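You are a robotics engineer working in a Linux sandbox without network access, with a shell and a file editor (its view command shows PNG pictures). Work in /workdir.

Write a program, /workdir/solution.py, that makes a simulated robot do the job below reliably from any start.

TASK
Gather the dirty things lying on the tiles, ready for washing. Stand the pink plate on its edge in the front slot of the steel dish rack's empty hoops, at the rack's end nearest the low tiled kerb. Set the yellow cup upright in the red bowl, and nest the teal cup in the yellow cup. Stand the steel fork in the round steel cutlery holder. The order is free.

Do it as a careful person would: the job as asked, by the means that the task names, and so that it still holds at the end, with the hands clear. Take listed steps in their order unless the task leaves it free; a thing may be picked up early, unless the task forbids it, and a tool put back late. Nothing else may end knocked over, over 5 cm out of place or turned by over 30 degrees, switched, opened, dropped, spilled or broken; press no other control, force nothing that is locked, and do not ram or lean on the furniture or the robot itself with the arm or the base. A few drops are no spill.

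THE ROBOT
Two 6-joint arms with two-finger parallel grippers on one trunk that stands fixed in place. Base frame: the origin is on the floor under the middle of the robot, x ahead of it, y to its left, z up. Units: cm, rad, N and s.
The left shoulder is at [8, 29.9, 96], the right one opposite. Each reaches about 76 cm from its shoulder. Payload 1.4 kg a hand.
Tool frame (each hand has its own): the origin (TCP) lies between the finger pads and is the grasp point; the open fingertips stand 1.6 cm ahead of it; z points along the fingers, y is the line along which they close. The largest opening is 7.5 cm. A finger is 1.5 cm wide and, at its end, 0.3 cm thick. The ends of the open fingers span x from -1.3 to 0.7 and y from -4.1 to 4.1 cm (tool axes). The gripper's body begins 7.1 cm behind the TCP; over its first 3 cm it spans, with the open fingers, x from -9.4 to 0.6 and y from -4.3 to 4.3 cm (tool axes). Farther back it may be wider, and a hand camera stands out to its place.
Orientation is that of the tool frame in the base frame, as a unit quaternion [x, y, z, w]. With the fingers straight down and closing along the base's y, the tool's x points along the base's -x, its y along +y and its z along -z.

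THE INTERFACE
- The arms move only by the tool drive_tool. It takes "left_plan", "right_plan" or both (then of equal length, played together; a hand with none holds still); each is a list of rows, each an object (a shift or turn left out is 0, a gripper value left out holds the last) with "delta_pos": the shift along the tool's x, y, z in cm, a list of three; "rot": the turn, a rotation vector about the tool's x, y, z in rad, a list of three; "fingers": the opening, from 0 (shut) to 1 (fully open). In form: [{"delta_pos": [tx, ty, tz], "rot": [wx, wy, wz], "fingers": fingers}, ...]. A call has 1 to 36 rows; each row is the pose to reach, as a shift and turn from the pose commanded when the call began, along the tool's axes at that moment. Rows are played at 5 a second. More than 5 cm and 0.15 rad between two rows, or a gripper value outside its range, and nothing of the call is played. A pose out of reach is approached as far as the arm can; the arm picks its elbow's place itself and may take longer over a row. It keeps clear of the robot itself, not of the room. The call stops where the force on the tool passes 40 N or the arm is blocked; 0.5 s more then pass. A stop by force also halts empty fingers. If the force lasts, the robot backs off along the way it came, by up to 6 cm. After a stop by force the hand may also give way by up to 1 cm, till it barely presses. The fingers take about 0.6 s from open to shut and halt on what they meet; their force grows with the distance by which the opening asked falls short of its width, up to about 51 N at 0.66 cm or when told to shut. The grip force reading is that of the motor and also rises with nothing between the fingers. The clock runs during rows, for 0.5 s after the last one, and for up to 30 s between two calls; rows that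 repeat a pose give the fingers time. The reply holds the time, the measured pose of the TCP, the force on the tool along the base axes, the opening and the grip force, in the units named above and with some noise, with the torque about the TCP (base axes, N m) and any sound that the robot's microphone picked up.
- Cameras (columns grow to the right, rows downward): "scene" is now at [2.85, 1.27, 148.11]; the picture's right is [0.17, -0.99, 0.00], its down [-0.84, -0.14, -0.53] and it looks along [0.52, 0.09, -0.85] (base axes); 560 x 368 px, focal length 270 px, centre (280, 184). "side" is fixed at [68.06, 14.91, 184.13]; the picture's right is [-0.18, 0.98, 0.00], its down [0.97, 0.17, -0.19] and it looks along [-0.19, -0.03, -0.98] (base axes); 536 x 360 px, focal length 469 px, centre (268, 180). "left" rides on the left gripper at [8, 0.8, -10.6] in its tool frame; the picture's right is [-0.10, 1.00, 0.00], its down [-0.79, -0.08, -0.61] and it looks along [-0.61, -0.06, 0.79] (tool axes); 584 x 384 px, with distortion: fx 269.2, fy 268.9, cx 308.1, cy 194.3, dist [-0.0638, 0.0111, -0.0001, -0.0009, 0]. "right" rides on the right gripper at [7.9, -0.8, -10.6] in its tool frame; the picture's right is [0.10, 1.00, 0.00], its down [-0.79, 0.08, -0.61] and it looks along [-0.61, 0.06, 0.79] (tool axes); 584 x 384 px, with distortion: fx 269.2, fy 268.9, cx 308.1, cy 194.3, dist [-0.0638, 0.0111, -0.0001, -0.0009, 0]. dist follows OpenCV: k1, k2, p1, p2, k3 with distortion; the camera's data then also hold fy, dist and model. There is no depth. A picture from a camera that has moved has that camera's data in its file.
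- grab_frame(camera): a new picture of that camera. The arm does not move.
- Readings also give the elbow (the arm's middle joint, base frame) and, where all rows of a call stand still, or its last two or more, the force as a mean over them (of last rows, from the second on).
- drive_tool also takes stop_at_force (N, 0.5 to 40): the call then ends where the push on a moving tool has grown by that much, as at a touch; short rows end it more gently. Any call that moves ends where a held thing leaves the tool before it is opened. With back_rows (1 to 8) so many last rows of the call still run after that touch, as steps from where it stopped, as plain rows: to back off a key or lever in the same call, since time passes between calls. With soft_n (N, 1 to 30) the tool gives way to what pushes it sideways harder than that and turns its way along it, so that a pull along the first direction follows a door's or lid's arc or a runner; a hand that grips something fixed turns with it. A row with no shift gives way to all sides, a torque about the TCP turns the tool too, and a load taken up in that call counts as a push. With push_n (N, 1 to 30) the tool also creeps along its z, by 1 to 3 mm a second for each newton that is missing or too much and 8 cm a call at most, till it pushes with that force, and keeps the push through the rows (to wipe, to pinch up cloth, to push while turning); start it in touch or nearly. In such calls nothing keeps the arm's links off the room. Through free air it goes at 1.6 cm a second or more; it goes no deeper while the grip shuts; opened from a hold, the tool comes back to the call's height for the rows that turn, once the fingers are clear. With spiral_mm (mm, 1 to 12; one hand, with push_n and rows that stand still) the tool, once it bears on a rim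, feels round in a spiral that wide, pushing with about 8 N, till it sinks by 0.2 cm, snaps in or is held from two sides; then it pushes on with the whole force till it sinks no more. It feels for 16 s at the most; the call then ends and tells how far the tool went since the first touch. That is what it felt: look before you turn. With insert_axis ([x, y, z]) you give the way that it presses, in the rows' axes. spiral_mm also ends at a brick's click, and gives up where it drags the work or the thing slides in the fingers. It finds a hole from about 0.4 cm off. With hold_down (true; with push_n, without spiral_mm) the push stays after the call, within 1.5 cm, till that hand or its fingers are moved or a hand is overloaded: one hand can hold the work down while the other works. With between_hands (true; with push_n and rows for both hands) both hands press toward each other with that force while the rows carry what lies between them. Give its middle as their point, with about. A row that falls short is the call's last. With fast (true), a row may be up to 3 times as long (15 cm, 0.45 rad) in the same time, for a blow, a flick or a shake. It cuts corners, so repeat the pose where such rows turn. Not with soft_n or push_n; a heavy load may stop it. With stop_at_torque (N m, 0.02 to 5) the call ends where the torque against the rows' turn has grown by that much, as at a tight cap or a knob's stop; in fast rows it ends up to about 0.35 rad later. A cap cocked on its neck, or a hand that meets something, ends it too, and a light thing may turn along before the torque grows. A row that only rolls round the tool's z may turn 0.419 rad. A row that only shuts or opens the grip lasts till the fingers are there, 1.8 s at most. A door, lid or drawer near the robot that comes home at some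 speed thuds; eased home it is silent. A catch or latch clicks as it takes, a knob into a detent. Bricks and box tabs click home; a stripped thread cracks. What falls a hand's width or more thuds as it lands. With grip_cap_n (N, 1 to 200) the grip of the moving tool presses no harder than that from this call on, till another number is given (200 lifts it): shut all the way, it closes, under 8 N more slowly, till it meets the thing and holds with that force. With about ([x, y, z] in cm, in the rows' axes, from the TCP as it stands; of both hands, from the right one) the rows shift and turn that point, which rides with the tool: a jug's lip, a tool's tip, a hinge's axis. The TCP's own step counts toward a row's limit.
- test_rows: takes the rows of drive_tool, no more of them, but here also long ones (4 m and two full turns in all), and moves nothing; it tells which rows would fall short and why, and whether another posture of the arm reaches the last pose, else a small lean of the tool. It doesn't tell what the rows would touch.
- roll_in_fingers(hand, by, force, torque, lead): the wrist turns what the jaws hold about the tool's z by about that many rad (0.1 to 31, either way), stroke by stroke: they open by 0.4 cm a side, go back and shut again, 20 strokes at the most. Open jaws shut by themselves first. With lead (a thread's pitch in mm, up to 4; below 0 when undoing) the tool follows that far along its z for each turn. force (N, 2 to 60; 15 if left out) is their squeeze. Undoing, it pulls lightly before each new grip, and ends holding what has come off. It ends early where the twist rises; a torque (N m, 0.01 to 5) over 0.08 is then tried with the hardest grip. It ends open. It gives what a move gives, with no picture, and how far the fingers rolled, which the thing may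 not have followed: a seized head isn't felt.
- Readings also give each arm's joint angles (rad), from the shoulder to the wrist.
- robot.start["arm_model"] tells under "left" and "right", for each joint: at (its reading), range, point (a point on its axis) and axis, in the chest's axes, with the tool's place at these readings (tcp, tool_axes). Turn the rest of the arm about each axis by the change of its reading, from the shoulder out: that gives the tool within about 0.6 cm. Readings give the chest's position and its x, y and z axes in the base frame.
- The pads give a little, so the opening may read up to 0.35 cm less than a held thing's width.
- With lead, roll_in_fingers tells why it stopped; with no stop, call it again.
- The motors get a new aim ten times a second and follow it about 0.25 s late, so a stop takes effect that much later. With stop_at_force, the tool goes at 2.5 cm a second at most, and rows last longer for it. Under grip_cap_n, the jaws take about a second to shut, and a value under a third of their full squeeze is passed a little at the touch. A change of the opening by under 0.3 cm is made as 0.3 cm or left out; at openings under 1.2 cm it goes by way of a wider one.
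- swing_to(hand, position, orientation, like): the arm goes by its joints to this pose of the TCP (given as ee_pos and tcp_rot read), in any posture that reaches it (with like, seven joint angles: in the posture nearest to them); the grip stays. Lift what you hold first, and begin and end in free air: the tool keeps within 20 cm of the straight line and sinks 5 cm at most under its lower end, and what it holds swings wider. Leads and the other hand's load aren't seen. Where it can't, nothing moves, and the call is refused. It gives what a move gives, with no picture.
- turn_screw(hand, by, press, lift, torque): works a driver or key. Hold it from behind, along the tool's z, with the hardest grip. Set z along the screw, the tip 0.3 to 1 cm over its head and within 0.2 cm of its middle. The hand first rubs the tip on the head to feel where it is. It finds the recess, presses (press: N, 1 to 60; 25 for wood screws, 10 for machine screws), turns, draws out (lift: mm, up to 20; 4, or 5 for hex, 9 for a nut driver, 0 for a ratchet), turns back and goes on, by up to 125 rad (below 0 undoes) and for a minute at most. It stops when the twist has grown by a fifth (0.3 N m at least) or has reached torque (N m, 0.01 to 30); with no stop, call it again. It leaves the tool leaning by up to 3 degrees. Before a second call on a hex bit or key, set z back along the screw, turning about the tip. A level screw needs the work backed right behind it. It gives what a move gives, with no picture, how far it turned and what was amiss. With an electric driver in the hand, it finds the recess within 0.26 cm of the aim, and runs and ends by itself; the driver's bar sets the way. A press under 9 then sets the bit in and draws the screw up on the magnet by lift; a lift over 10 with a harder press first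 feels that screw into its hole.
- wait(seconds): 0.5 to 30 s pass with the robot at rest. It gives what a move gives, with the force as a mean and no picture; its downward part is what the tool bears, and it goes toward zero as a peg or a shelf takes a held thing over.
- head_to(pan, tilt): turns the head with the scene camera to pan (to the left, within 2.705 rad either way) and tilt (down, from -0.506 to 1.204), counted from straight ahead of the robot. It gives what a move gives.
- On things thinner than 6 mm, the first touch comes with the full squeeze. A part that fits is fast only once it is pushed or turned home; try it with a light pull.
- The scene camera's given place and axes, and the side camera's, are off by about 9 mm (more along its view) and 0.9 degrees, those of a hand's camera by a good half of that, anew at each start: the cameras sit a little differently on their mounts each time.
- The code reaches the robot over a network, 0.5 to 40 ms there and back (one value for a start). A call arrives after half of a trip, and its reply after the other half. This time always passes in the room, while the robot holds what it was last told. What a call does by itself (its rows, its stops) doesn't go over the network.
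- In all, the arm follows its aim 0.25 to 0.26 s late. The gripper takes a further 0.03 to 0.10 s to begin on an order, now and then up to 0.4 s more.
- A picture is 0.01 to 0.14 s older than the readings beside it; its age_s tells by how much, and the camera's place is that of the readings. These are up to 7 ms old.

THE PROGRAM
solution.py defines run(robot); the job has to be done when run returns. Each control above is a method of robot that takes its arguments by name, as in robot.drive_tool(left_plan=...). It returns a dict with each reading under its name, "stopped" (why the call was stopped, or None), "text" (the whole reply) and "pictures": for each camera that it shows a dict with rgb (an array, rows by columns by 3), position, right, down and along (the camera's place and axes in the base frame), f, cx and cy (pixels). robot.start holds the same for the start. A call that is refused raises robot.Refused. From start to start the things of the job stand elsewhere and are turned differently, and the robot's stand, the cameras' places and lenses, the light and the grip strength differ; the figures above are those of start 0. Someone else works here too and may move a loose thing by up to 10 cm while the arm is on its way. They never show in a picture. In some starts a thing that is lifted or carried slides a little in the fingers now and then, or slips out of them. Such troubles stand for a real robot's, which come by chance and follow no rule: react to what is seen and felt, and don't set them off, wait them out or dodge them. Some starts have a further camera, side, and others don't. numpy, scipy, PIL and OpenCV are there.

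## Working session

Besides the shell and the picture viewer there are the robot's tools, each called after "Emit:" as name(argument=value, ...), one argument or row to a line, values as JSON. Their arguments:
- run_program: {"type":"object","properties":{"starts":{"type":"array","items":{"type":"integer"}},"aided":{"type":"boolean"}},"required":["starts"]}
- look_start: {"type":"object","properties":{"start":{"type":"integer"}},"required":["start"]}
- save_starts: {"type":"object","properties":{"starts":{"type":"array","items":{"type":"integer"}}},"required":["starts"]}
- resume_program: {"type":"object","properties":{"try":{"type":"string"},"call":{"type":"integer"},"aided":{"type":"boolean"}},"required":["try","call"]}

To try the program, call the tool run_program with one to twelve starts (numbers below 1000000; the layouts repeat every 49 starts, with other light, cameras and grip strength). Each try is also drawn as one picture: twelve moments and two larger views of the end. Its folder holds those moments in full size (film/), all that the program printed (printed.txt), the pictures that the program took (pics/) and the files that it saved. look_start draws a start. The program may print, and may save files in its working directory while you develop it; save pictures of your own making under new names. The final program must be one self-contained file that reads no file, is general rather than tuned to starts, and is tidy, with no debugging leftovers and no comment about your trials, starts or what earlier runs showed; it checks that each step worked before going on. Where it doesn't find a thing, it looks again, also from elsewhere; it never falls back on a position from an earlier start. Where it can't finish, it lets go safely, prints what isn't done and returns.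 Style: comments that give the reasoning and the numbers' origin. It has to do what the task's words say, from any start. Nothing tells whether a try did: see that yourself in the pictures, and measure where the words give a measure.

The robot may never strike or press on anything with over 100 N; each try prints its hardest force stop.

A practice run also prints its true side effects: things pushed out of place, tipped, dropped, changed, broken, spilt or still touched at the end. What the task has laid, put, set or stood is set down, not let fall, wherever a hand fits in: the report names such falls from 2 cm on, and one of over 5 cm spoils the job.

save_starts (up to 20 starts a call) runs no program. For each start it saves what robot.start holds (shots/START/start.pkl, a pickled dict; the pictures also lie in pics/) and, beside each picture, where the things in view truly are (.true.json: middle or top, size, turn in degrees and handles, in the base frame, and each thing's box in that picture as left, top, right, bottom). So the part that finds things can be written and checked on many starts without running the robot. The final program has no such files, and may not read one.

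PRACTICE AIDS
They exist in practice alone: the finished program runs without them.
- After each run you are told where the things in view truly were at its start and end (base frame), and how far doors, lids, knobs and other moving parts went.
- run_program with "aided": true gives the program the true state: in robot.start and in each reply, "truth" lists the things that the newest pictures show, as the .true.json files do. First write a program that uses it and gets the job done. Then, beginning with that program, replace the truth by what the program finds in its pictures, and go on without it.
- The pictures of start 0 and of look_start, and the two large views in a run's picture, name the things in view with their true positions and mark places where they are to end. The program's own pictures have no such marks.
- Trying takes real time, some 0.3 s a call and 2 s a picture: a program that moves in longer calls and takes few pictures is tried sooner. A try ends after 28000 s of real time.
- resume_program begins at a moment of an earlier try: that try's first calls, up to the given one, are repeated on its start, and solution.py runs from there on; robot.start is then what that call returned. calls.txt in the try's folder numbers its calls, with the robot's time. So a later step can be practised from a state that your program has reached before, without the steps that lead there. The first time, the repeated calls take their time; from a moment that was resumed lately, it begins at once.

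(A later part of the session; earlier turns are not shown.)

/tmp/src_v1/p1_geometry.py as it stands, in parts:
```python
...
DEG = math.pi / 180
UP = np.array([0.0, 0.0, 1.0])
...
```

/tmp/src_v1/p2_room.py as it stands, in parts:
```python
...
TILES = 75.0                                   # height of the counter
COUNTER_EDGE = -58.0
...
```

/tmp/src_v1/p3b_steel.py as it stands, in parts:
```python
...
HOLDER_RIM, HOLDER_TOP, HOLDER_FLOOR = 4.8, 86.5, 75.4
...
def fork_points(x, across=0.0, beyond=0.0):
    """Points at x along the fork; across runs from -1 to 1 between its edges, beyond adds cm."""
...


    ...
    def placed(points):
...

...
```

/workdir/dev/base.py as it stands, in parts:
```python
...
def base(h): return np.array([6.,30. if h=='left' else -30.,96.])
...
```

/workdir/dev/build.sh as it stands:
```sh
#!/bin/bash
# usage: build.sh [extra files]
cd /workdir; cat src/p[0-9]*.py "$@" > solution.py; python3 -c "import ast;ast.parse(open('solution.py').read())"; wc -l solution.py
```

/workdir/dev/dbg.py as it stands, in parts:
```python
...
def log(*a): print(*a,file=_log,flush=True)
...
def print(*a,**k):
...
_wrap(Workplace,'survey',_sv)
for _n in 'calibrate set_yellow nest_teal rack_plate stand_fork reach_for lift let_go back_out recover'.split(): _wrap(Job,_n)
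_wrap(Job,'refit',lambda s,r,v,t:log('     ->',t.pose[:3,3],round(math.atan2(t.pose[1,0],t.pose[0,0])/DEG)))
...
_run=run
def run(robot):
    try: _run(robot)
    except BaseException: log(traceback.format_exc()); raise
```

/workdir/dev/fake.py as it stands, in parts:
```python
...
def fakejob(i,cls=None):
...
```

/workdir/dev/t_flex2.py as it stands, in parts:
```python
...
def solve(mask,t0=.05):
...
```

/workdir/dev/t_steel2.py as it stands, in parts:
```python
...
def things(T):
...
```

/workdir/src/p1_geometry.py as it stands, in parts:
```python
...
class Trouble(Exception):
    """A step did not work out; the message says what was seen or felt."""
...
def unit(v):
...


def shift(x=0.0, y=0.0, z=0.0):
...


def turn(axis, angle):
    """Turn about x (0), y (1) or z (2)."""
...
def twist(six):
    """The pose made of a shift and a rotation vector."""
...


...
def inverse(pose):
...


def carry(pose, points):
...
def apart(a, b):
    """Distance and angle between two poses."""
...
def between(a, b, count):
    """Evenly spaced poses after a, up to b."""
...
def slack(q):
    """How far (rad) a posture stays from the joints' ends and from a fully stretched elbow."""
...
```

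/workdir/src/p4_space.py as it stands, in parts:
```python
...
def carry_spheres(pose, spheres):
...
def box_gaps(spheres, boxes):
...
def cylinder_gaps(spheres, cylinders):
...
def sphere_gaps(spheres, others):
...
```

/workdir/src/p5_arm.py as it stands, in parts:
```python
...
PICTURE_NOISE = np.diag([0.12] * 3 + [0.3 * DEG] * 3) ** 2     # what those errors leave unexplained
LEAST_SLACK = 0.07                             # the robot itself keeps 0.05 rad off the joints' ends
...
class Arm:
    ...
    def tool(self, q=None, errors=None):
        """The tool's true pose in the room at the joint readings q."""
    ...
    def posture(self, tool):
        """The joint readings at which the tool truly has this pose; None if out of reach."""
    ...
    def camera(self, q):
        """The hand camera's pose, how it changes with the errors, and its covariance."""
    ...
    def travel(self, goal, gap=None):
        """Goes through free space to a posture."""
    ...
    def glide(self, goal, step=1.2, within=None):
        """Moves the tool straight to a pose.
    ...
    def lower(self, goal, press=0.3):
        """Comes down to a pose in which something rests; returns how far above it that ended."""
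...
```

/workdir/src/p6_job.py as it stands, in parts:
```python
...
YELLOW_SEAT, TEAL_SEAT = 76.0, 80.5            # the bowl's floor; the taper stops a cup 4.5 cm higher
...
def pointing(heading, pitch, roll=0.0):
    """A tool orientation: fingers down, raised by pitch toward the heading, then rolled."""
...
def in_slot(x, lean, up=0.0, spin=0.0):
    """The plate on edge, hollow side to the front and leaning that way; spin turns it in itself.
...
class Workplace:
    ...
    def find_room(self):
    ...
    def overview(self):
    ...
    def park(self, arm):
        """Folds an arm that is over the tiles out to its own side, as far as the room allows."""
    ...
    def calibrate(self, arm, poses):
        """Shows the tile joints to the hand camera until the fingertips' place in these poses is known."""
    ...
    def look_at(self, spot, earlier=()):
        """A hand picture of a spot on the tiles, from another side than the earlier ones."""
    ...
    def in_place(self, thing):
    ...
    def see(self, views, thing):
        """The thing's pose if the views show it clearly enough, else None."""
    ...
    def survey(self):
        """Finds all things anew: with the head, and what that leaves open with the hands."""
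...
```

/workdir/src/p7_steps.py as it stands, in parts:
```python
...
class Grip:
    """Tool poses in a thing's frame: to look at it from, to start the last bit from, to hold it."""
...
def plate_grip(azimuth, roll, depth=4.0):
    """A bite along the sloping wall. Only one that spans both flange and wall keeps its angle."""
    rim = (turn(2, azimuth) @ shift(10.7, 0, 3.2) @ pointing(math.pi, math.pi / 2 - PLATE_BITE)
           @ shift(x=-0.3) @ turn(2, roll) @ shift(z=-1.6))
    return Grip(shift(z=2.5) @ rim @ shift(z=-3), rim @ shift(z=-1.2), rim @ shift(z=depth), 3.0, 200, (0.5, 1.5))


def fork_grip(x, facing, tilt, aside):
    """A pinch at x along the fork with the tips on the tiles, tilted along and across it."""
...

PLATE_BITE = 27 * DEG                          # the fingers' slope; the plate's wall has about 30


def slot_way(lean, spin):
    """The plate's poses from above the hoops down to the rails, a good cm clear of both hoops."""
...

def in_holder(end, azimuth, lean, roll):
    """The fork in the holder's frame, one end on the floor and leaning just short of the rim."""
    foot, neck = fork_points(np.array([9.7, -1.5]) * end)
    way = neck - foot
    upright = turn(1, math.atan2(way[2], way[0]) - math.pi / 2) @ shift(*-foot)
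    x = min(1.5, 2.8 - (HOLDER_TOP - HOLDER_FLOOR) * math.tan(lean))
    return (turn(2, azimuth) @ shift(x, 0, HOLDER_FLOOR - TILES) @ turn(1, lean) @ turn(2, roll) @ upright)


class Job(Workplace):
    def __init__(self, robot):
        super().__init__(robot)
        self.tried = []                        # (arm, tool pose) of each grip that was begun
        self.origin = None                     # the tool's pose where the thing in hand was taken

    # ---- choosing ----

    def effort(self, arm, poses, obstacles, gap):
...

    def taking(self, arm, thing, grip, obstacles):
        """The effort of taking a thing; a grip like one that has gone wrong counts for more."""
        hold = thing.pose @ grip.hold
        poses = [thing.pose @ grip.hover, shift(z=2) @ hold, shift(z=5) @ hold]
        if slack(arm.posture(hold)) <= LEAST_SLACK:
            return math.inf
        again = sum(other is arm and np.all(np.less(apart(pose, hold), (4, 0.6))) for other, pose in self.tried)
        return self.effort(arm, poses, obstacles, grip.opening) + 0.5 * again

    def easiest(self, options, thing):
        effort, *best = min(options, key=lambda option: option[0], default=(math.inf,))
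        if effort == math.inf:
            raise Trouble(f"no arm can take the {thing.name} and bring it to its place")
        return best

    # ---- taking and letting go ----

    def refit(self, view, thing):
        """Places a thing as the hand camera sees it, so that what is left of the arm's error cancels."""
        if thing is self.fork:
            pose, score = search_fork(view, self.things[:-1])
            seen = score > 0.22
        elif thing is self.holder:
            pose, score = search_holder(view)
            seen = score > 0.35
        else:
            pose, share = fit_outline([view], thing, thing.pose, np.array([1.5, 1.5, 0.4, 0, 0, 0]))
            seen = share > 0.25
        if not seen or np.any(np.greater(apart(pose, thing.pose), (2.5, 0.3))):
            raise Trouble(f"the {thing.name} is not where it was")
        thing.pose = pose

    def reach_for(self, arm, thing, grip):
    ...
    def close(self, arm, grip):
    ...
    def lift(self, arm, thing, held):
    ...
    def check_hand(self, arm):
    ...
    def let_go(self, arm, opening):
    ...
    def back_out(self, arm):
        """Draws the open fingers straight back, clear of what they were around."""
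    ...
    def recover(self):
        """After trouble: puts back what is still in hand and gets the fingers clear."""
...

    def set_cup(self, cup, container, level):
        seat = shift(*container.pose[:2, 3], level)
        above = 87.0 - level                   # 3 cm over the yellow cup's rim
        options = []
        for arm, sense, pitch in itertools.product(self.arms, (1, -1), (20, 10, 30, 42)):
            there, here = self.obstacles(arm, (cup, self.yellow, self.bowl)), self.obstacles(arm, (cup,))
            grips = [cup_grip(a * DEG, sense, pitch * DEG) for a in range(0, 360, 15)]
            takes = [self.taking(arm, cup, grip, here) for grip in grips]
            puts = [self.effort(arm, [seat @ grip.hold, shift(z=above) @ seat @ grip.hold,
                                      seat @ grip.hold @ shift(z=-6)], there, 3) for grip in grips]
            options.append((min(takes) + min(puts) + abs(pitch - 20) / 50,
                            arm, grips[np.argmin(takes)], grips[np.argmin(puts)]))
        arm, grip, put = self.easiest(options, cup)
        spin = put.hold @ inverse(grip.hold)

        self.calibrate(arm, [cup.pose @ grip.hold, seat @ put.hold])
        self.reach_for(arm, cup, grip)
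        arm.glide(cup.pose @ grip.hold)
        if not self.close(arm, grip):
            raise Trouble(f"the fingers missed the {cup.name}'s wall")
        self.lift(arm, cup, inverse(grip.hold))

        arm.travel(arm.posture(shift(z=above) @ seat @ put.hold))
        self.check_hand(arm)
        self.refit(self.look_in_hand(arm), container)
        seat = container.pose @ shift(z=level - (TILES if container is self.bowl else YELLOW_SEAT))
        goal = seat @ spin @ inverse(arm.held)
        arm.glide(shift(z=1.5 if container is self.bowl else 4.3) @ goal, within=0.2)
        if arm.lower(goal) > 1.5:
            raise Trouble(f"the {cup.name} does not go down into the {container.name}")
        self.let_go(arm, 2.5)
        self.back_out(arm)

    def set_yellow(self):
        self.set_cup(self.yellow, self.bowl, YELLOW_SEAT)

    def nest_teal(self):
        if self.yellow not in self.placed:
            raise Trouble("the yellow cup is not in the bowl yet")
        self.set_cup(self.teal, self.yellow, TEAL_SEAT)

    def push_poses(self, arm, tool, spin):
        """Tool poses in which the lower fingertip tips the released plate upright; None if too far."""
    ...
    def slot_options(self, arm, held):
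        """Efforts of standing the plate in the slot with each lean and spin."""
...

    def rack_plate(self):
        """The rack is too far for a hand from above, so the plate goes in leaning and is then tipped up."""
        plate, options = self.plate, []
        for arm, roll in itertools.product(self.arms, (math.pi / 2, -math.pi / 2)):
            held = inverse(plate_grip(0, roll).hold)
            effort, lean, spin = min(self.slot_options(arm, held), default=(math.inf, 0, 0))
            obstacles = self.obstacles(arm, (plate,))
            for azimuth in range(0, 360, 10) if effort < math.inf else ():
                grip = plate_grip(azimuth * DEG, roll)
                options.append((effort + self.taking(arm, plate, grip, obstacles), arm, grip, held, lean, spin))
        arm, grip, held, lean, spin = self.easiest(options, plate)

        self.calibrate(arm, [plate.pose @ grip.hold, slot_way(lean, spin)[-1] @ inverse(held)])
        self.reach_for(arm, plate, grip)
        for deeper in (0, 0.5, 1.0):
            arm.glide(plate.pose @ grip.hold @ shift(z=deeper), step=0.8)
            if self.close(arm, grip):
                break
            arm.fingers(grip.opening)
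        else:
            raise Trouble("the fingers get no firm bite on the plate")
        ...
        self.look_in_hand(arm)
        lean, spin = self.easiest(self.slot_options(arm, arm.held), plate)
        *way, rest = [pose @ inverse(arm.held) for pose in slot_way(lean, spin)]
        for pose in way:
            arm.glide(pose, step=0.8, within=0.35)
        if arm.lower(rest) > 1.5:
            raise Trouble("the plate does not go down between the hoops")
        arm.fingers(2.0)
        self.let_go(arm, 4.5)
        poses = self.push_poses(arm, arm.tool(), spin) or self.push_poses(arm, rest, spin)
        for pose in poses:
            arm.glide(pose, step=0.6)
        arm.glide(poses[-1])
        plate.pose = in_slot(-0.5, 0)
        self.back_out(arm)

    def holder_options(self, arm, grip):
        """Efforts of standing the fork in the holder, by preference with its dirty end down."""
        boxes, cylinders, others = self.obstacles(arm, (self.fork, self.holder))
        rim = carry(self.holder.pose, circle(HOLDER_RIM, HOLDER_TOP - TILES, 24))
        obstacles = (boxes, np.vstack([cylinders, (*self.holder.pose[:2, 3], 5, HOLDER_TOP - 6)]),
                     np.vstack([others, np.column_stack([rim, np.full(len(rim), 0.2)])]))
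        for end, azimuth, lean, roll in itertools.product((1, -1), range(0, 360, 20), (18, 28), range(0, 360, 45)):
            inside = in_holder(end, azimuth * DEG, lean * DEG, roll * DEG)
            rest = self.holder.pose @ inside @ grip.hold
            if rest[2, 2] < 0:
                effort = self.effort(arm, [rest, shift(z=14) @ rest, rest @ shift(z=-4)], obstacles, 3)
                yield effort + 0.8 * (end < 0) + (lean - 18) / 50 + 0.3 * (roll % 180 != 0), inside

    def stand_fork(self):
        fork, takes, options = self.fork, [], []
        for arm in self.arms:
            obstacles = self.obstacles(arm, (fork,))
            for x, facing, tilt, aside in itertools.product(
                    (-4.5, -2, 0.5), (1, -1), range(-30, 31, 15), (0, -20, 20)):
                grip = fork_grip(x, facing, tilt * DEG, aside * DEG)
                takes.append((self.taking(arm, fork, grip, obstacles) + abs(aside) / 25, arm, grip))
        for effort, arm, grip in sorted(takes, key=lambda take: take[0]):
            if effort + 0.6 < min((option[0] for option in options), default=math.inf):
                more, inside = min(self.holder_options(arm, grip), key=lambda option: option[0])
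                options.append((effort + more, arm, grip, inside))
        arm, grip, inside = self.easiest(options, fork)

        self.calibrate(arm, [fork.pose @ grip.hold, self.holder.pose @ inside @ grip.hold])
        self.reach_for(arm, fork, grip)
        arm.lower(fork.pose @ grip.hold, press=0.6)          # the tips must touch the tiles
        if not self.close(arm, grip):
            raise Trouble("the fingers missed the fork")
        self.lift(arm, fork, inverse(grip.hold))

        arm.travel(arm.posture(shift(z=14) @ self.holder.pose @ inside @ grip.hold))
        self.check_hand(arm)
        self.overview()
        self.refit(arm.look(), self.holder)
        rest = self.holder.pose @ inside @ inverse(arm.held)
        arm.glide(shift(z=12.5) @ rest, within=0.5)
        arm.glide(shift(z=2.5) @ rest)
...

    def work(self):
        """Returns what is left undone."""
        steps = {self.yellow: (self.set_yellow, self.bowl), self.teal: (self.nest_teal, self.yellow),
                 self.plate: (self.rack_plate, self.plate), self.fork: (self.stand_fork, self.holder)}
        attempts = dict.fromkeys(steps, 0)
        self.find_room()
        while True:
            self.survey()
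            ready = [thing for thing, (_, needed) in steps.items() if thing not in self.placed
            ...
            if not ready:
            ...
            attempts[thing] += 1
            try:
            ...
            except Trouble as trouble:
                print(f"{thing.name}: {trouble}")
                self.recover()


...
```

```bash
cd /workdir; python3 - <<'EOF'
s=open('src/p7_steps.py').read()

# grips
s=s.replace('''PLATE_BITE = 27 * DEG                          # the fingers' slope; the plate's wall has about 30


''','')
s=s.replace('''    """A bite along the sloping wall. Only one that spans both flange and wall keeps its angle."""
    rim = (turn(2, azimuth) @ shift(10.7, 0, 3.2) @ pointing(math.pi, math.pi / 2 - PLATE_BITE)''','''    """A bite along the wall, which slopes by 27 degrees. Only a deep one keeps the plate's angle."""
    rim = (turn(2, azimuth) @ shift(10.7, 0, 3.2) @ pointing(math.pi, (90 - 27) * DEG)''')
a=s.index('def in_holder('); b=s.index('class Job(')
s=s[:a]+'''def in_holder(azimuth, lean, roll):
    """The fork in the holder's frame, tines on the floor and leaning just short of the rim."""
    foot, neck = fork_points(np.array([9.7, -1.5]))
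    way = neck - foot
    upright = turn(1, math.atan2(way[2], way[0]) - math.pi / 2) @ shift(*-foot)
    x = min(1.5, 2.8 - (HOLDER_TOP - HOLDER_FLOOR) * math.tan(lean))
    return turn(2, azimuth) @ shift(x, 0, HOLDER_FLOOR - TILES) @ turn(1, lean) @ turn(2, roll) @ upright


def least(options):
    """The option, a tuple that begins with its effort, that takes the least."""
    return min(options, key=lambda option: option[0], default=(math.inf,))


def easiest(options, thing):
    effort, *best = least(options)
    if effort == math.inf:
        raise Trouble(f"no arm can take the {thing.name} and bring it to its place")
    return best


'''+s[b:]
a=s.index('    def taking('); b=s.index('    # ---- taking and letting go')
s=s[:a]+'''    def taking(self, arm, pose, grip, obstacles):
        """The effort of a grip on a thing at this pose; one like a grip that went wrong counts for more."""
        hold = pose @ grip.hold
        if slack(arm.posture(hold)) <= LEAST_SLACK:
            return math.inf
        again = sum(other is arm and np.all(np.less(apart(old, hold), (4, 0.6))) for other, old in self.tried)
        poses = [pose @ grip.hover, pose @ grip.near, shift(z=2) @ hold, shift(z=5) @ hold]
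        return self.effort(arm, poses, obstacles, grip.opening) + 0.4 * again

    def has_room(self, thing, pose):
        """Whether a thing can lie there, on the open tiles and 2 cm from everything else."""
        spheres = carry_spheres(pose, thing.spheres)
        boxes, cylinders, others = self.obstacles(self.arms[0], (thing,))
        return (spheres[:, 0].min() > COUNTER_EDGE + 3
                and min(box_gaps(spheres, boxes[1:]).min(), cylinder_gaps(spheres, cylinders).min(),
                        sphere_gaps(spheres, others).min()) > 2)

'''+s[b:]
s=s.replace("self.easiest(","easiest(").replace("np.array([1.5, 1.5, 0.4, 0, 0, 0])","np.array([1.5, 1.5, 0.4, 0, 0, 0.2])")
s=s.replace("self.taking(arm, cup, grip, here)","self.taking(arm, cup.pose, grip, here)").replace("there, here = self.obstacles(arm, (cup, self.yellow, self.bowl)), self.obstacles(arm, (cup,))","""here = self.obstacles(arm, (cup,), hollow=(self.bowl, self.plate))
            there = self.obstacles(arm, (cup, self.yellow), hollow=(self.bowl,))""")
a=s.index('    def rack_plate('); b=s.index("        self.calibrate(arm, [plate.pose @ grip.hold")
s=s[:a]+'''    def plate_options(self, pose, slots):
        """Efforts of taking the plate at this pose and racking it, with the slot's options given."""
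        for effort, arm, roll, lean, spin in slots:
            obstacles = self.obstacles(arm, (self.plate,))
            for azimuth in range(0, 360, 10):
                grip = plate_grip(azimuth * DEG, roll)
                yield effort + self.taking(arm, pose, grip, obstacles), arm, grip, lean, spin

    def draw_plate(self, slots, limit):
        """Draws a hemmed-in plate by its inner wall to where it takes less effort than the limit."""
        plate, options = self.plate, []
        for heading, length in itertools.product(range(0, 360, 30), (6, 11, 16, 21)):
            way = turn(2, heading * DEG)[:3, 0]
            goal = shift(*way * length) @ plate.pose
            if all(self.has_room(plate, pose) for pose in between(plate.pose, goal, 4)[1:]):
                effort = least(self.plate_options(goal, slots))[0] + length / 25
                # The tips meet the wall 6.3 cm from the middle; there it is too low to tip the plate.
                tips = [shift(*carry(pose, (0, 0, 1.0)) + way * ahead) for pose, ahead in ((plate.pose, 0), (goal, 6))]
                for arm, swing, pitch in itertools.product(self.arms, range(0, 360, 45), (0, 15)):
                    start, end = (tip @ pointing(swing * DEG, pitch * DEG) @ shift(z=-1.6) for tip in tips)
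                    grip = Grip(shift(z=7) @ start, shift(z=3) @ start, start, 0, None, None)
                    if effort < limit:
                        poses = [grip.hover, shift(z=2) @ start, shift(z=2) @ end, shift(z=6) @ end]
                        more = self.effort(arm, poses, self.obstacles(arm, (plate,)), 0)
                        options.append((effort + more, arm, grip, end))
        if least(options)[0] == math.inf:
            return False
        arm, grip, end = easiest(options, plate)
        self.calibrate(arm, [grip.hold])
        arm.travel(arm.posture(grip.hover), gap=0)
        self.refit(arm.look(), plate)
        arm.glide(grip.near, within=0.3)
        arm.glide(grip.hold, within=0.3)
        arm.glide(end, step=0.8)
        arm.glide(shift(z=6) @ arm.tool())
        plate.pose = shift(*(end - grip.hold)[:3, 3] - 6 * unit((end - grip.hold)[:3, 3])) @ plate.pose
        return True

    def rack_plate(self):
        """The rack is too far for a hand from above, so the plate goes in leaning and is then tipped up."""
        plate, slots = self.plate, []
        for arm, roll in itertools.product(self.arms, (math.pi / 2, -math.pi / 2)):
            effort, *how = least(self.slot_options(arm, inverse(plate_grip(0, roll).hold)))
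            if effort < math.inf:
                slots.append((effort, arm, roll, *how))
        best = least(self.plate_options(plate.pose, slots))
        if best[0] > 4.5 and self.draw_plate(slots, best[0] - 1.5):
            return
        arm, grip, lean, spin = easiest([best], plate)
        held = inverse(plate.pose @ grip.hold) @ plate.pose @ turn(2, grip.azimuth)

'''+s[b:]
s=s.replace("        held = inverse(plate.pose @ grip.hold) @ plate.pose @ turn(2, grip.azimuth)\n","        held = inverse(grip.hold) @ turn(2, math.atan2(grip.hold[1, 3], grip.hold[0, 3]))   # x toward the bite\n")
a=s.index('    def holder_options('); b=s.index('    def work(')
s=s[:a]+'''    def holder_options(self, arm, grip):
        """Efforts of standing the fork in the holder with each direction, lean and roll."""
        obstacles = self.obstacles(arm, (self.fork,), hollow=(self.holder,))
        for azimuth, lean, roll in itertools.product(range(0, 360, 20), (18, 28), (0, -35, 35)):
            inside = in_holder(azimuth * DEG, lean * DEG, roll * DEG)
            rest = self.holder.pose @ inside @ grip.hold
            effort = self.effort(arm, [rest, shift(z=14) @ rest, rest @ shift(z=-4)], obstacles, 3)
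            yield effort + (lean - 18) / 50 + abs(roll) / 100, inside

    def fork_options(self, pose, stands):
        """Efforts of taking the fork at this pose and standing it, with the holder's options given."""
        obstacles = {arm: self.obstacles(arm, (self.fork,)) for arm in self.arms}
        for effort, arm, grip, inside in stands:
            yield effort + self.taking(arm, pose, grip, obstacles[arm]), arm, grip, inside

    def take_fork(self, arm, grip):
        self.reach_for(arm, self.fork, grip)
        arm.lower(self.fork.pose @ grip.hold, press=0.6)     # the tips must touch the tiles
        if not self.close(arm, grip):
            raise Trouble("the fingers missed the fork")
        self.lift(arm, self.fork, inverse(grip.hold))

    def move_fork(self, stands, limit):
        """Takes an awkwardly lying fork anyhow, and lays it where it takes less effort than the limit."""
        fork, takes, spots = self.fork, [], []
        for arm in self.arms:
            obstacles = self.obstacles(arm, (fork,))
            for x, facing, tilt, aside in itertools.product(
                    (-8, -4.5, -2, 0.5, 7), (1, -1), range(-30, 31, 15), (0, -20, 20, -35, 35)):
                grip = fork_grip(x, facing, tilt * DEG, aside * DEG)
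                takes.append((self.taking(arm, fork.pose, grip, obstacles)
                              + abs(aside) / 25 + (abs(x + 2) / 8) ** 2, arm, grip))
        for x, y, yaw in itertools.product((-44, -36, -28), (-22, -12, -2), range(0, 360, 30)):
            spot = shift(x, y, TILES) @ turn(2, yaw * DEG)
            if self.has_room(fork, spot):
                spots.append((least(self.fork_options(spot, sorted(stands, key=lambda s: s[0])[:6]))[0], spot))
        options = []
        for effort, arm, grip in sorted(takes, key=lambda take: take[0])[:25]:
            obstacles = self.obstacles(arm, (fork,))
            options += [(effort + later + self.taking(arm, spot, grip, obstacles) + apart(spot, fork.pose)[0] / 40,
                         arm, grip, spot) for later, spot in spots if later < limit and effort < math.inf]
        if least(options)[0] == math.inf:
            return False
        arm, grip, spot = easiest(options, fork)
        self.calibrate(arm, [fork.pose @ grip.hold])
        self.take_fork(arm, grip)
        arm.travel(arm.posture(shift(z=4) @ spot @ grip.hold))
        arm.lower(spot @ grip.hold)
        self.let_go(arm, grip.opening)
        self.back_out(arm)
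        return True

    def stand_fork(self):
        """Held near the handle's end with the camera toward the tines, it leaves the hand room at the rim."""
        fork, stands = self.fork, []
        for arm, tilt, aside in itertools.product(self.arms, range(-10, 31, 10), (0, -20, 20)):
            grip = fork_grip(-5, 1, tilt * DEG, aside * DEG)
            effort, inside = least(self.holder_options(arm, grip))
            if effort < math.inf:
                stands.append((effort + abs(aside) / 25, arm, grip, inside))
        best = least(self.fork_options(fork.pose, stands))
        if best[0] > 4 and self.move_fork(stands, best[0] - 1):
            return
        arm, grip, inside = easiest([best], fork)

        self.calibrate(arm, [fork.pose @ grip.hold, self.holder.pose @ inside @ grip.hold])
        self.take_fork(arm, grip)
        arm.travel(arm.posture(shift(z=14) @ self.holder.pose @ inside @ grip.hold))
        self.check_hand(arm)
        pose = self.see([self.overview()], self.holder)
        if pose is not None and apart(pose, self.holder.pose)[0] > 1.5:
            raise Trouble("the cutlery holder is not where it was")
        rest = self.holder.pose @ inside @ inverse(arm.held)
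        arm.glide(shift(z=12.5) @ rest, within=0.5)
        arm.glide(shift(z=2.5) @ rest)
        if arm.lower(rest) > 3:
            raise Trouble("the fork does not go down into the holder")
        self.let_go(arm, 3.0)
        self.back_out(arm)
        self.placed.add(fork)

'''+s[b:]
s=s.replace('''                print(f"{thing.name}: {trouble}")
''','''                print(f"{thing.name}: {trouble}")
                self.doubtful.add(thing)
''')
open('src/p7_steps.py','w').write(s)
EOF
cd dev; cat > t_plan.py <<'EOF'
from fake import *
import lib
def look(self):
    _,slope,prior=self.camera(self.q); self.doubt=self.doubt-self.doubt@slope.T@np.linalg.solve(prior+PICTURE_NOISE,slope@self.doubt); self.place.looks+=1
Arm.look=look; Job.refit=lambda s,v,t:None; Job.look_in_hand=lambda s,a:None; Job.overview=lambda s:None; Job.see=lambda s,v,t:None
_e=easiest; OUT=[]
def e(o,t):
    o=list(o); r=_e(o,t); fn=sys._getframe(1).f_code.co_name
    if isinstance(r[0],Arm): OUT.append(f'{t.name[:4] if fn=="set_cup" else fn} {r[0].name[0]} {min(x[0] for x in o):.1f}'+(f' l{r[2]/DEG:.0f} s{r[3]/DEG:.0f}' if fn=='rack_plate' else '')+(f' x{carry(r[1].hold,(0,0,1.5))[0]:.0f} f{np.sign(r[1].hold[0,0]):+.0f} t{math.asin(r[1].hold[0,2])/DEG:.0f} s{math.asin(r[1].hold[1,2])/DEG:.0f}' if t.name=='fork' else ''))
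    return r
lib.easiest=e
def go(i,seed=0):
    j=fakejob(i); OUT.clear(); j.looks=0; t0=time.time()
    if seed:
        rng=np.random.default_rng(seed*100+i); th=j.things[rng.integers(6)]
        for _ in range(200):
            a=rng.uniform(0,6.3); P=shift(*rng.uniform(5,10)*np.array([math.cos(a),math.sin(a)]))@th.pose; pts=carry(P,th.points)
            if -56<P[0,3] and pts[:,0].max()<-13 and pts[:,1].max()<23 and np.linalg.norm(pts[:,:2]-(-36,-63),axis=1).min()>16 and all(np.linalg.norm(pts[:,:2]-o.pose[:2,3],axis=1).min()>getattr(o,'radius',1)+1 and np.linalg.norm(P[:2,3]-o.pose[:2,3])>6 for o in j.things if o is not th): OUT.append(f'[{th.name} {P[:2,3].round()}]'); th.pose=P; break
    for st,th in ((j.set_yellow,j.yellow),(j.nest_teal,j.teal),(j.rack_plate,j.plate),(j.stand_fork,j.fork)):
      for rep in range(3):
        try:
            j.searching=True
            for a in j.arms: j.park(a)
            j.searching=False
            st()
            if th in j.placed or th is not j.fork and j.in_place(th): j.placed.add(th); break
        except Trouble as t:
            import traceback
            OUT.append(f'!!{th.name}: {str(t)[:40]} @'+'/'.join(f'{f.name}:{f.lineno}' for f in traceback.extract_tb(t.__traceback__)[1:-1]))
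            try: j.recover()
            except Trouble as t: OUT.append(f'!!!{t}')
            break
    try:
        j.searching=True
        for a in j.arms: j.park(a)
    except Trouble as t: OUT.append(f'!!!{t}')
    return f'{i} '+' | '.join(OUT)+f' rows {j.robot.rows} looks {j.looks} {time.time()-t0:.0f}s'
if __name__=='__main__':
    from multiprocessing import Pool
    seed=int(sys.argv[1]); L=[int(a) for a in sys.argv[2:]] or range(40)
    with Pool(2) as p:
        for r in p.starmap(go,[(i,seed) for i in L]): print(r)
EOF
OMP_NUM_THREADS=1 python3 t_plan.py 0
```

```text
0 yell l 1.9 | teal l 1.2 | draw_plate l 3.2 | rack_plate l 2.0 l35 s20 | stand_fork r 3.1 x-5 f+1 t20 s-19 rows 707 looks 13 6s
1 yell l 2.1 | teal l 1.2 | rack_plate l 2.1 l35 s0 | stand_fork r 3.2 x-5 f+1 t30 s-17 rows 627 looks 12 7s
2 yell r 1.6 | teal r 1.1 | rack_plate r 2.3 l40 s0 | move_fork r 3.9 x-2 f+1 t0 s0 | stand_fork r 1.9 x-5 f+1 t30 s0 rows 540 looks 10 6s
3 yell l 1.5 | teal l 1.1 | rack_plate l 2.2 l35 s10 | stand_fork r 2.0 x-5 f+1 t30 s0 rows 628 looks 16 8s
4 yell r 1.5 | teal r 1.1 | rack_plate l 3.9 l45 s20 | move_fork r 4.4 x-2 f+1 t0 s0 | stand_fork r 2.3 x-5 f+1 t30 s0 rows 653 looks 18 9s
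5 yell l 1.8 | teal l 1.1 | rack_plate l 4.3 l35 s20 | stand_fork l 2.3 x-5 f+1 t20 s0 rows 559 looks 13 5s
6 yell r 1.8 | teal l 1.1 | rack_plate l 2.7 l35 s10 | move_fork r 4.1 x-2 f+1 t0 s0 | stand_fork l 2.0 x-5 f+1 t30 s0 rows 714 looks 19 8s
7 yell r 1.7 | teal r 1.2 | rack_plate l 4.2 l35 s40 | move_fork r 4.2 x0 f-1 t-15 s0 | stand_fork r 2.1 x-5 f+1 t30 s0 rows 755 looks 17 14s
8 yell l 1.8 | teal l 1.1 | rack_plate l 2.4 l40 s0 | move_fork r 3.8 x-2 f+1 t0 s0 | stand_fork l 1.9 x-5 f+1 t30 s0 rows 740 looks 17 8s
9 yell l 1.9 | teal l 1.2 | rack_plate l 4.1 l35 s10 | move_fork l 3.7 x-2 f-1 t15 s0 | stand_fork l 1.9 x-5 f+1 t30 s0 rows 651 looks 9 7s
10 yell l 2.0 | teal l 1.2 | draw_plate l 3.3 | rack_plate l 2.2 l35 s20 | move_fork l 4.0 x-2 f-1 t0 s0 | stand_fork l 1.9 x-5 f+1 t30 s0 rows 676 looks 9 6s
11 yell l 1.6 | teal l 1.1 | rack_plate l 3.2 l35 s0 | stand_fork l 4.0 x-5 f+1 t20 s19 rows 514 looks 8 5s
12 yell l 1.7 | teal l 1.1 | draw_plate l 3.2 | rack_plate l 1.9 l35 s10 | move_fork r 5.5 x7 f+1 t-30 s0 | stand_fork l 2.0 x-5 f+1 t30 s0 rows 764 looks 14 10s
13 yell l 2.1 | teal r 1.4 | draw_plate l 4.8 | rack_plate l 3.2 l35 s30 | stand_fork r 1.7 x-5 f+1 t30 s0 rows 694 looks 12 5s
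14 yell l 1.5 | teal l 1.1 | draw_plate l 3.0 | rack_plate l 1.9 l35 s0 | move_fork l 4.3 x-2 f-1 t0 s0 | stand_fork l 2.0 x-5 f+1 t30 s0 rows 749 looks 9 9s
15 yell l 1.8 | teal l 1.2 | rack_plate l 1.9 l35 s0 | move_fork r 4.2 x0 f-1 t-15 s0 | stand_fork r 2.1 x-5 f+1 t30 s0 rows 732 looks 13 12s
16 yell l 1.6 | teal l 1.1 | rack_plate l 2.0 l35 s0 | stand_fork l 2.9 x-5 f+1 t30 s0 rows 532 looks 12 6s
17 yell l 1.7 | teal l 1.2 | draw_plate l 3.5 | rack_plate l 2.0 l35 s20 | stand_fork r 3.1 x-5 f+1 t20 s19 rows 725 looks 14 6s
18 yell l 1.6 | teal l 1.2 | draw_plate l 3.0 | rack_plate l 1.9 l35 s10 | move_fork r 4.5 x1 f+1 t-30 s0 | stand_fork l 1.9 x-5 f+1 t30 s0 rows 810 looks 14 8s
19 yell l 1.8 | teal l 1.1 | rack_plate l 2.2 l35 s20 | move_fork r 4.1 x-2 f+1 t0 s0 | stand_fork l 2.1 x-5 f+1 t30 s0 rows 751 looks 16 8s
20 yell l 2.0 | teal l 1.2 | rack_plate l 2.5 l35 s30 | stand_fork r 2.0 x-5 f+1 t30 s0 rows 678 looks 18 7s
21 yell l 1.8 | teal l 1.1 | rack_plate l 2.5 l35 s0 | move_fork r 3.9 x-2 f-1 t15 s0 | stand_fork l 1.9 x-5 f+1 t30 s0 rows 602 looks 12 7s
22 yell l 1.7 | teal l 1.1 | rack_plate l 2.1 l35 s10 | stand_fork r 3.0 x-5 f+1 t30 s-17 rows 615 looks 17 7s
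23 yell l 1.8 | teal l 1.2 | rack_plate l 1.8 l35 s0 | move_fork r 4.0 x-2 f-1 t30 s0 | stand_fork l 1.9 x-5 f+1 t30 s0 rows 664 looks 11 7s
24 yell l 1.7 | teal l 1.1 | rack_plate l 2.3 l40 s0 | stand_fork l 3.0 x-5 f+1 t30 s17 rows 570 looks 8 5s
25 yell l 1.5 | teal l 1.1 | rack_plate l 2.8 l40 s10 | stand_fork l 3.4 x-5 f+1 t20 s-19 rows 594 looks 11 6s
26 yell l 2.0 | teal l 1.2 | rack_plate l 4.3 l35 s20 | stand_fork r 3.3 x-5 f+1 t30 s-17 rows 626 looks 13 6s
27 yell r 1.7 | teal r 1.2 | !!teal cup: the right arm cannot reach @nest_teal:213/set_cup:201 | draw_plate l 20.5 | draw_plate l 6.5 | rack_plate l 5.5 l35 s10 | stand_fork r 1.9 x-5 f+1 t30 s0 rows 759 looks 17 7s
28 yell l 1.8 | teal l 1.1 | rack_plate l 3.5 l40 s0 | stand_fork r 2.0 x-5 f+1 t30 s0 rows 594 looks 17 6s
29 yell l 1.7 | teal r 1.6 | draw_plate l 3.3 | rack_plate l 2.0 l35 s20 | stand_fork r 1.8 x-5 f+1 t30 s0 rows 700 looks 13 6s
30 yell l 1.7 | teal l 1.1 | rack_plate l 1.9 l35 s10 | stand_fork l 3.0 x-5 f+1 t30 s17 rows 633 looks 13 6s
31 yell r 1.5 | teal r 1.1 | rack_plate r 2.4 l40 s0 | stand_fork r 2.5 x-5 f+1 t30 s0 rows 481 looks 11 6s
32 yell l 1.8 | teal l 1.1 | draw_plate l 3.5 | rack_plate l 2.3 l40 s0 | stand_fork r 2.3 x-5 f+1 t30 s0 rows 669 looks 13 5s
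33 yell l 1.8 | teal l 1.1 | rack_plate l 2.9 l40 s10 | move_fork l 3.8 x-2 f-1 t0 s0 | stand_fork l 1.9 x-5 f+1 t30 s0 rows 681 looks 14 7s
34 yell r 1.5 | teal r 1.1 | rack_plate r 1.8 l35 s0 | move_fork r 6.9 x1 f-1 t-30 s0 | stand_fork r 2.1 x-5 f+1 t30 s0 rows 588 looks 14 9s
35 yell l 1.7 | teal l 1.1 | draw_plate l 3.8 | rack_plate l 2.0 l35 s10 | move_fork r 3.9 x-2 f+1 t-15 s0 | stand_fork l 2.0 x-5 f+1 t30 s0 rows 692 looks 13 7s
36 yell r 1.7 | teal l 1.2 | rack_plate l 2.4 l35 s0 | move_fork r 6.3 x-2 f-1 t-15 s0 | stand_fork r 2.7 x-5 f+1 t30 s0 rows 675 looks 15 8s
37 yell l 1.9 | teal r 1.4 | !!teal cup: the right arm cannot reach @nest_teal:213/set_cup:201 | draw_plate l 3.5 | rack_plate l 2.0 l35 s20 | stand_fork r 1.9 x-5 f+1 t30 s0 rows 701 looks 13 6s
38 yell l 1.7 | teal l 1.1 | rack_plate l 3.9 l35 s0 | stand_fork r 3.6 x-5 f+1 t20 s19 rows 599 looks 13 9s
39 yell r 1.7 | teal l 1.2 | rack_plate l 2.4 l35 s10 | move_fork r 6.4 x-2 f-1 t0 s20 | stand_fork l 2.0 x-5 f+1 t30 s0 rows 728 looks 14 7s
```

```bash
cd /workdir; python3 - <<'EOF'
s=open('src/p7_steps.py').read()
s=s.replace('''        seat = container.pose @ shift(z=level - (TILES if container is self.bowl else YELLOW_SEAT))
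''','''        axis = container.pose[:3, 2]
        seat = twist(np.r_[container.pose[:3, 3] + axis * rise, np.cross(UP, axis)])
''').replace('''    def set_cup(self, cup, container, level):
        seat = shift(*container.pose[:2, 3], level)
        above = 87.0 - level                   # 3 cm over the yellow cup's rim
''','''    def set_cup(self, cup, container, rise):
        """Sets a cup into a container, where it comes to stand that much higher than the container."""
        seat = shift(*container.pose[:3, 3] + UP * rise)
        above = container.height + 3 - rise
''').replace("self.set_cup(self.yellow, self.bowl, YELLOW_SEAT)","self.set_cup(self.yellow, self.bowl, YELLOW_SEAT - TILES)").replace("self.set_cup(self.teal, self.yellow, TEAL_SEAT)","self.set_cup(self.teal, self.yellow, TEAL_SEAT - YELLOW_SEAT)")
s=s.replace('''        self.let_go(arm, 4.5)
        poses =''','''        self.let_go(arm, 4.5)
        self.tip_up(arm, rest, spin)

    def tip_up(self, arm, rest, spin):
        plate = self.plate
        poses =''')
open('src/p7_steps.py','w').write(s)
s=open('dev/dbg.py').read()
s=s.replace('''def run(robot):
''','''_last={}
_NAMES=('pink plate','red bowl','yellow cup','teal cup','fork','steel spoon holder')
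def tlog(job,*names,r=None):
    r=r or job.robot.grab_frame(camera='side')
    for t in r.get('truth',[]):
        if t['name'] in (names or _NAMES) and 'centre' in t:
            c=carry(job.base,t['centre']); key=(*np.round(c*2),t.get('tilt'))
            if names or _last.get(t['name'])!=key:
                _last[t['name']]=key
                est=''
                for a in job.arms:
                    if a.thing and a.thing.name==t['name']:
                        P=a.tool()@a.held; est=f'  IN HAND est-true {carry(P,getattr(a.thing,"middle",(0,0,1.1)))-c} est tilt {math.acos(P[2,2])/DEG:.0f}'
                log('      TRUE',t['name'],c,'tilt',t.get('tilt'),'yaw %.0f'%(t.get('yaw',0)+math.atan2(job.base[1,0],job.base[0,0])/DEG),t.get('foot_top_z'),est)
_init=Workplace.__init__
class _Spy:
    def __init__(s,robot,job): s.r=robot; s.job=job
    def __getattr__(s,n): return getattr(s.r,n)
    def grab_frame(s,camera):
        r=s.r.grab_frame(camera=camera)
        if s.job.base is not None and camera!='side': tlog(s.job,r=r)
        return r
def _init2(self,robot): _init(self,_Spy(robot,self))
Workplace.__init__=_init2
def run(robot):
''').replace("'calibrate set_yellow","'calibrate look_at move_fork draw_plate tip_up set_yellow")
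open('dev/dbg.py','w').write(s)
EOF
cat > dev/e_push.py <<'EOF'


def _tip(self,arm,rest,spin):
    tlog(self,'pink plate')
    tool=arm.tool()
    poses=self.push_poses(arm, tool, spin) or self.push_poses(arm, rest, spin)
    path=[]; prev=tool
    for p in poses: path+=between(prev,p,3); prev=p
    tip = np.array([0, -math.copysign(2.25, tool[2, 1]), 1.6])
    for p in path[1:]:
        arm.glide(p,step=.4); log('   tip',carry(arm.tool(),tip)); tlog(self,'pink plate')
    self.plate.pose=in_slot(-.5,0)
    self.back_out(arm); tlog(self,'pink plate'); self.robot.wait(seconds=10); tlog(self,'pink plate')
Job.tip_up=_tip
def _run(robot):
    j=Job(robot); j.find_room(); j.survey()
    for st in (j.rack_plate,j.stand_fork):
      for k in range(3):
        try:
            st()
            if j.fork in j.placed or st==j.rack_plate and j.in_place(j.plate): break
        except Trouble as t: print(t); j.recover()
        j.survey()
      j.survey()
    for k in range(2):
        v=j.look_at(j.holder.pose[:2,3],[v] if k else [])
EOF
dev/build.sh dev/dbg.py dev/e_push.py
```

```text
1677 solution.py
```

Emit:
run_program(
  starts=[2,3,8],
  aided=true,
)

```text
start 2: the program ran to its end; ended at 148 s after 104 calls; force stops 0; side effects: none; picture: runs/011_start2/film.png
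truly, at the start (base frame, cm): pink plate middle [54.7, -17.8, 76.7], turned 102.0 degrees; left front plate slot top [83.0, -26.8, 84.5], turned -92.0 degrees; yellow cup middle [58.0, -39.1, 79.0], turned -92.0 degrees; dirty bowl top [32.0, -12.3, 76.0], turned -98.0 degrees; teal cup middle [48.1, -42.1, 79.0], turned 76.0 degrees; dirty cup top [58.0, -39.1, 75.6], turned -92.0 degrees; fork middle [30.3, -51.7, 76.1], turned 110.0 degrees; spoon holder top [50.8, -62.5, 75.4], turned -154.0 degrees; red bowl middle [32.0, -12.3, 78.2], turned -98.0 degrees; sponge middle [50.4, 56.2, 76.6]; steel spoon holder middle [50.8, -62.5, 80.8], turned -154.0 degrees
truly, at the end (base frame, cm): pink plate middle [84.3, -27.0, 94.6], turned -102.0 degrees; left front plate slot top [83.0, -26.8, 84.5], turned -92.0 degrees; yellow cup middle [58.0, -39.1, 79.0], turned -92.0 degrees; dirty bowl top [32.0, -12.3, 76.0], turned -98.0 degrees; teal cup middle [48.1, -42.1, 79.0], turned 76.0 degrees; dirty cup top [58.0, -39.1, 75.6], turned -92.0 degrees; fork middle [47.8, -62.5, 83.8], turned -4.0 degrees; spoon holder top [50.8, -62.5, 75.4], turned -154.0 degrees; steel spoon holder middle [50.8, -62.5, 80.8], turned -154.0 degrees; blue scouring sponge middle [66.0, -57.4, 75.9]; steel wok turner middle [53.9, -84.8, 85.1], turned -160.0 degrees; big wash pot middle [44.9, -88.3, 81.3], turned -105.0 degrees; sponge middle [50.4, 56.2, 76.6]; small white bowl middle [82.0, -52.4, 92.6], turned 9.0 degrees; mint green pan middle [80.8, -51.7, 88.8], turned 150.0 degrees; red bowl middle [32.0, -12.3, 78.2], turned -98.0 degrees
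truly, parts that move: blue tap lever turns from 0 (shut) to 90 (open) degrees: 0 at the start, 0 to 0 on the way, 0 at the end

start 3: the program ran to its end; ended at 167 s after 103 calls; force stops 0; side effects: none; picture: runs/011_start3/film.png
truly, at the start (base frame, cm): pink plate middle [46.5, 23.5, 76.7], turned -85.0 degrees; left front plate slot top [76.5, 19.4, 84.5], turned -85.0 degrees; yellow cup middle [50.1, 5.5, 79.0], turned 1.0 degrees; dirty bowl top [26.9, 18.8, 76.0], turned -85.0 degrees; teal cup middle [39.3, 2.7, 79.0], turned 68.0 degrees; dirty cup top [50.1, 5.5, 75.6], turned 1.0 degrees; fork middle [28.1, -10.9, 76.1], turned 103.0 degrees; big wash pot middle [46.4, -46.4, 81.3], turned -98.0 degrees; steel wok turner middle [54.9, -41.8, 85.1], turned -152.0 degrees; steel spoon holder middle [48.3, -9.7, 80.8], turned 17.0 degrees; blue scouring sponge middle [63.5, -13.0, 75.9]; red bowl middle [26.9, 18.8, 78.2], turned -85.0 degrees
truly, at the end (base frame, cm): pink plate middle [77.4, 19.3, 95.4], turned 93.0 degrees; left front plate slot top [76.5, 19.4, 84.5], turned -85.0 degrees; yellow cup middle [50.1, 5.5, 79.0], turned 1.0 degrees; dirty bowl top [26.9, 18.8, 76.0], turned -85.0 degrees; teal cup middle [39.3, 2.7, 79.0], turned 68.0 degrees; dirty cup top [50.1, 5.5, 75.6], turned 1.0 degrees; fork middle [46.8, -11.1, 83.2], turned 36.0 degrees; steel spoon holder middle [48.2, -9.7, 80.8], turned 17.0 degrees; blue scouring sponge middle [63.5, -13.0, 75.9]; steel wok turner middle [54.9, -41.8, 85.1], turned -152.0 degrees; big wash pot middle [46.4, -46.4, 81.3], turned -98.0 degrees; red bowl middle [26.9, 18.8, 78.2], turned -85.0 degrees; small white bowl middle [78.7, -6.0, 92.6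], turned 16.0 degrees; mint green pan middle [77.4, -5.5, 88.8], turned 158.0 degrees
truly, parts that move: blue tap lever turns from 0 (shut) to 90 (open) degrees: 0 at the start, 0 to 0 on the way, 0 at the end
the right arm was stopped: stopped in row 5 (right hand): the held thing left the tool; the commanded pose is now the measured one

start 8: the program ran to its end; ended at 303 s after 172 calls; force stops 0; side effects: none; picture: runs/011_start8/film.png
truly, at the start (base frame, cm): pink plate middle [50.8, 20.1, 76.7], turned -96.0 degrees; left front plate slot top [79.5, 10.4, 84.5], turned -96.0 degrees; yellow cup middle [53.7, -0.3, 79.0], turned -96.0 degrees; dirty bowl top [28.4, 16.5, 76.0], turned -19.0 degrees; teal cup middle [43.4, 2.6, 79.0], turned -124.0 degrees; dirty cup top [53.7, -0.3, 75.6], turned -96.0 degrees; fork middle [27.7, -5.7, 76.1], turned 137.0 degrees; spoon holder top [45.8, -13.7, 75.4], turned 22.0 degrees; steel wok turner middle [46.5, -45.6, 85.1], turned -163.0 degrees; steel spoon holder middle [45.8, -13.7, 80.8], turned 22.0 degrees; red bowl middle [28.4, 16.5, 78.2], turned -19.0 degrees; big wash pot middle [37.3, -48.5, 81.3], turned -109.0 degrees; blue scouring sponge middle [60.4, -19.0, 75.9]; small white bowl middle [76.7, -15.1, 92.6], turned 5.0 degrees; mint green pan middle [75.5, -14.3, 88.8], turned 147.0 degrees; blue bowl middle [81.8, -26.2, 94.7], turned -20.0 degrees
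truly, at the end (base frame, cm): pink plate middle [80.6, 10.0, 94.5], turned 106.0 degrees; left front plate slot top [79.5, 10.4, 84.5], turned -96.0 degrees; yellow cup middle [53.7, -0.3, 79.0], turned -96.0 degrees; dirty bowl top [28.4, 16.5, 76.0], turned -19.0 degrees; teal cup middle [44.8, -2.6, 79.0], turned -124.0 degrees; dirty cup top [53.7, -0.3, 75.6], turned -96.0 degrees; fork middle [42.9, -12.3, 83.9], turned -24.0 degrees; spoon holder top [45.7, -13.6, 75.4], turned 22.0 degrees; steel spoon holder middle [45.7, -13.6, 80.8], turned 22.0 degrees; red bowl middle [28.4, 16.5, 78.2], turned -19.0 degrees; steel wok turner middle [46.5, -45.6, 85.1], turned -163.0 degrees; big wash pot middle [37.3, -48.5, 81.3], turned -109.0 degrees; blue scouring sponge middle [60.4, -19.0, 75.9]; small white bowl middle [76.7, -15.1, 92.6], turned 5.0 degrees; mint green pan middle [75.6, -14.3, 88.8], turned 147.0 degrees; green plate middle [83.0, -3.1, 90.5], turned -3.0 degrees
the left arm was stopped: stopped in row 1 (left hand): the held thing left the tool; the commanded pose is now the measured one
```

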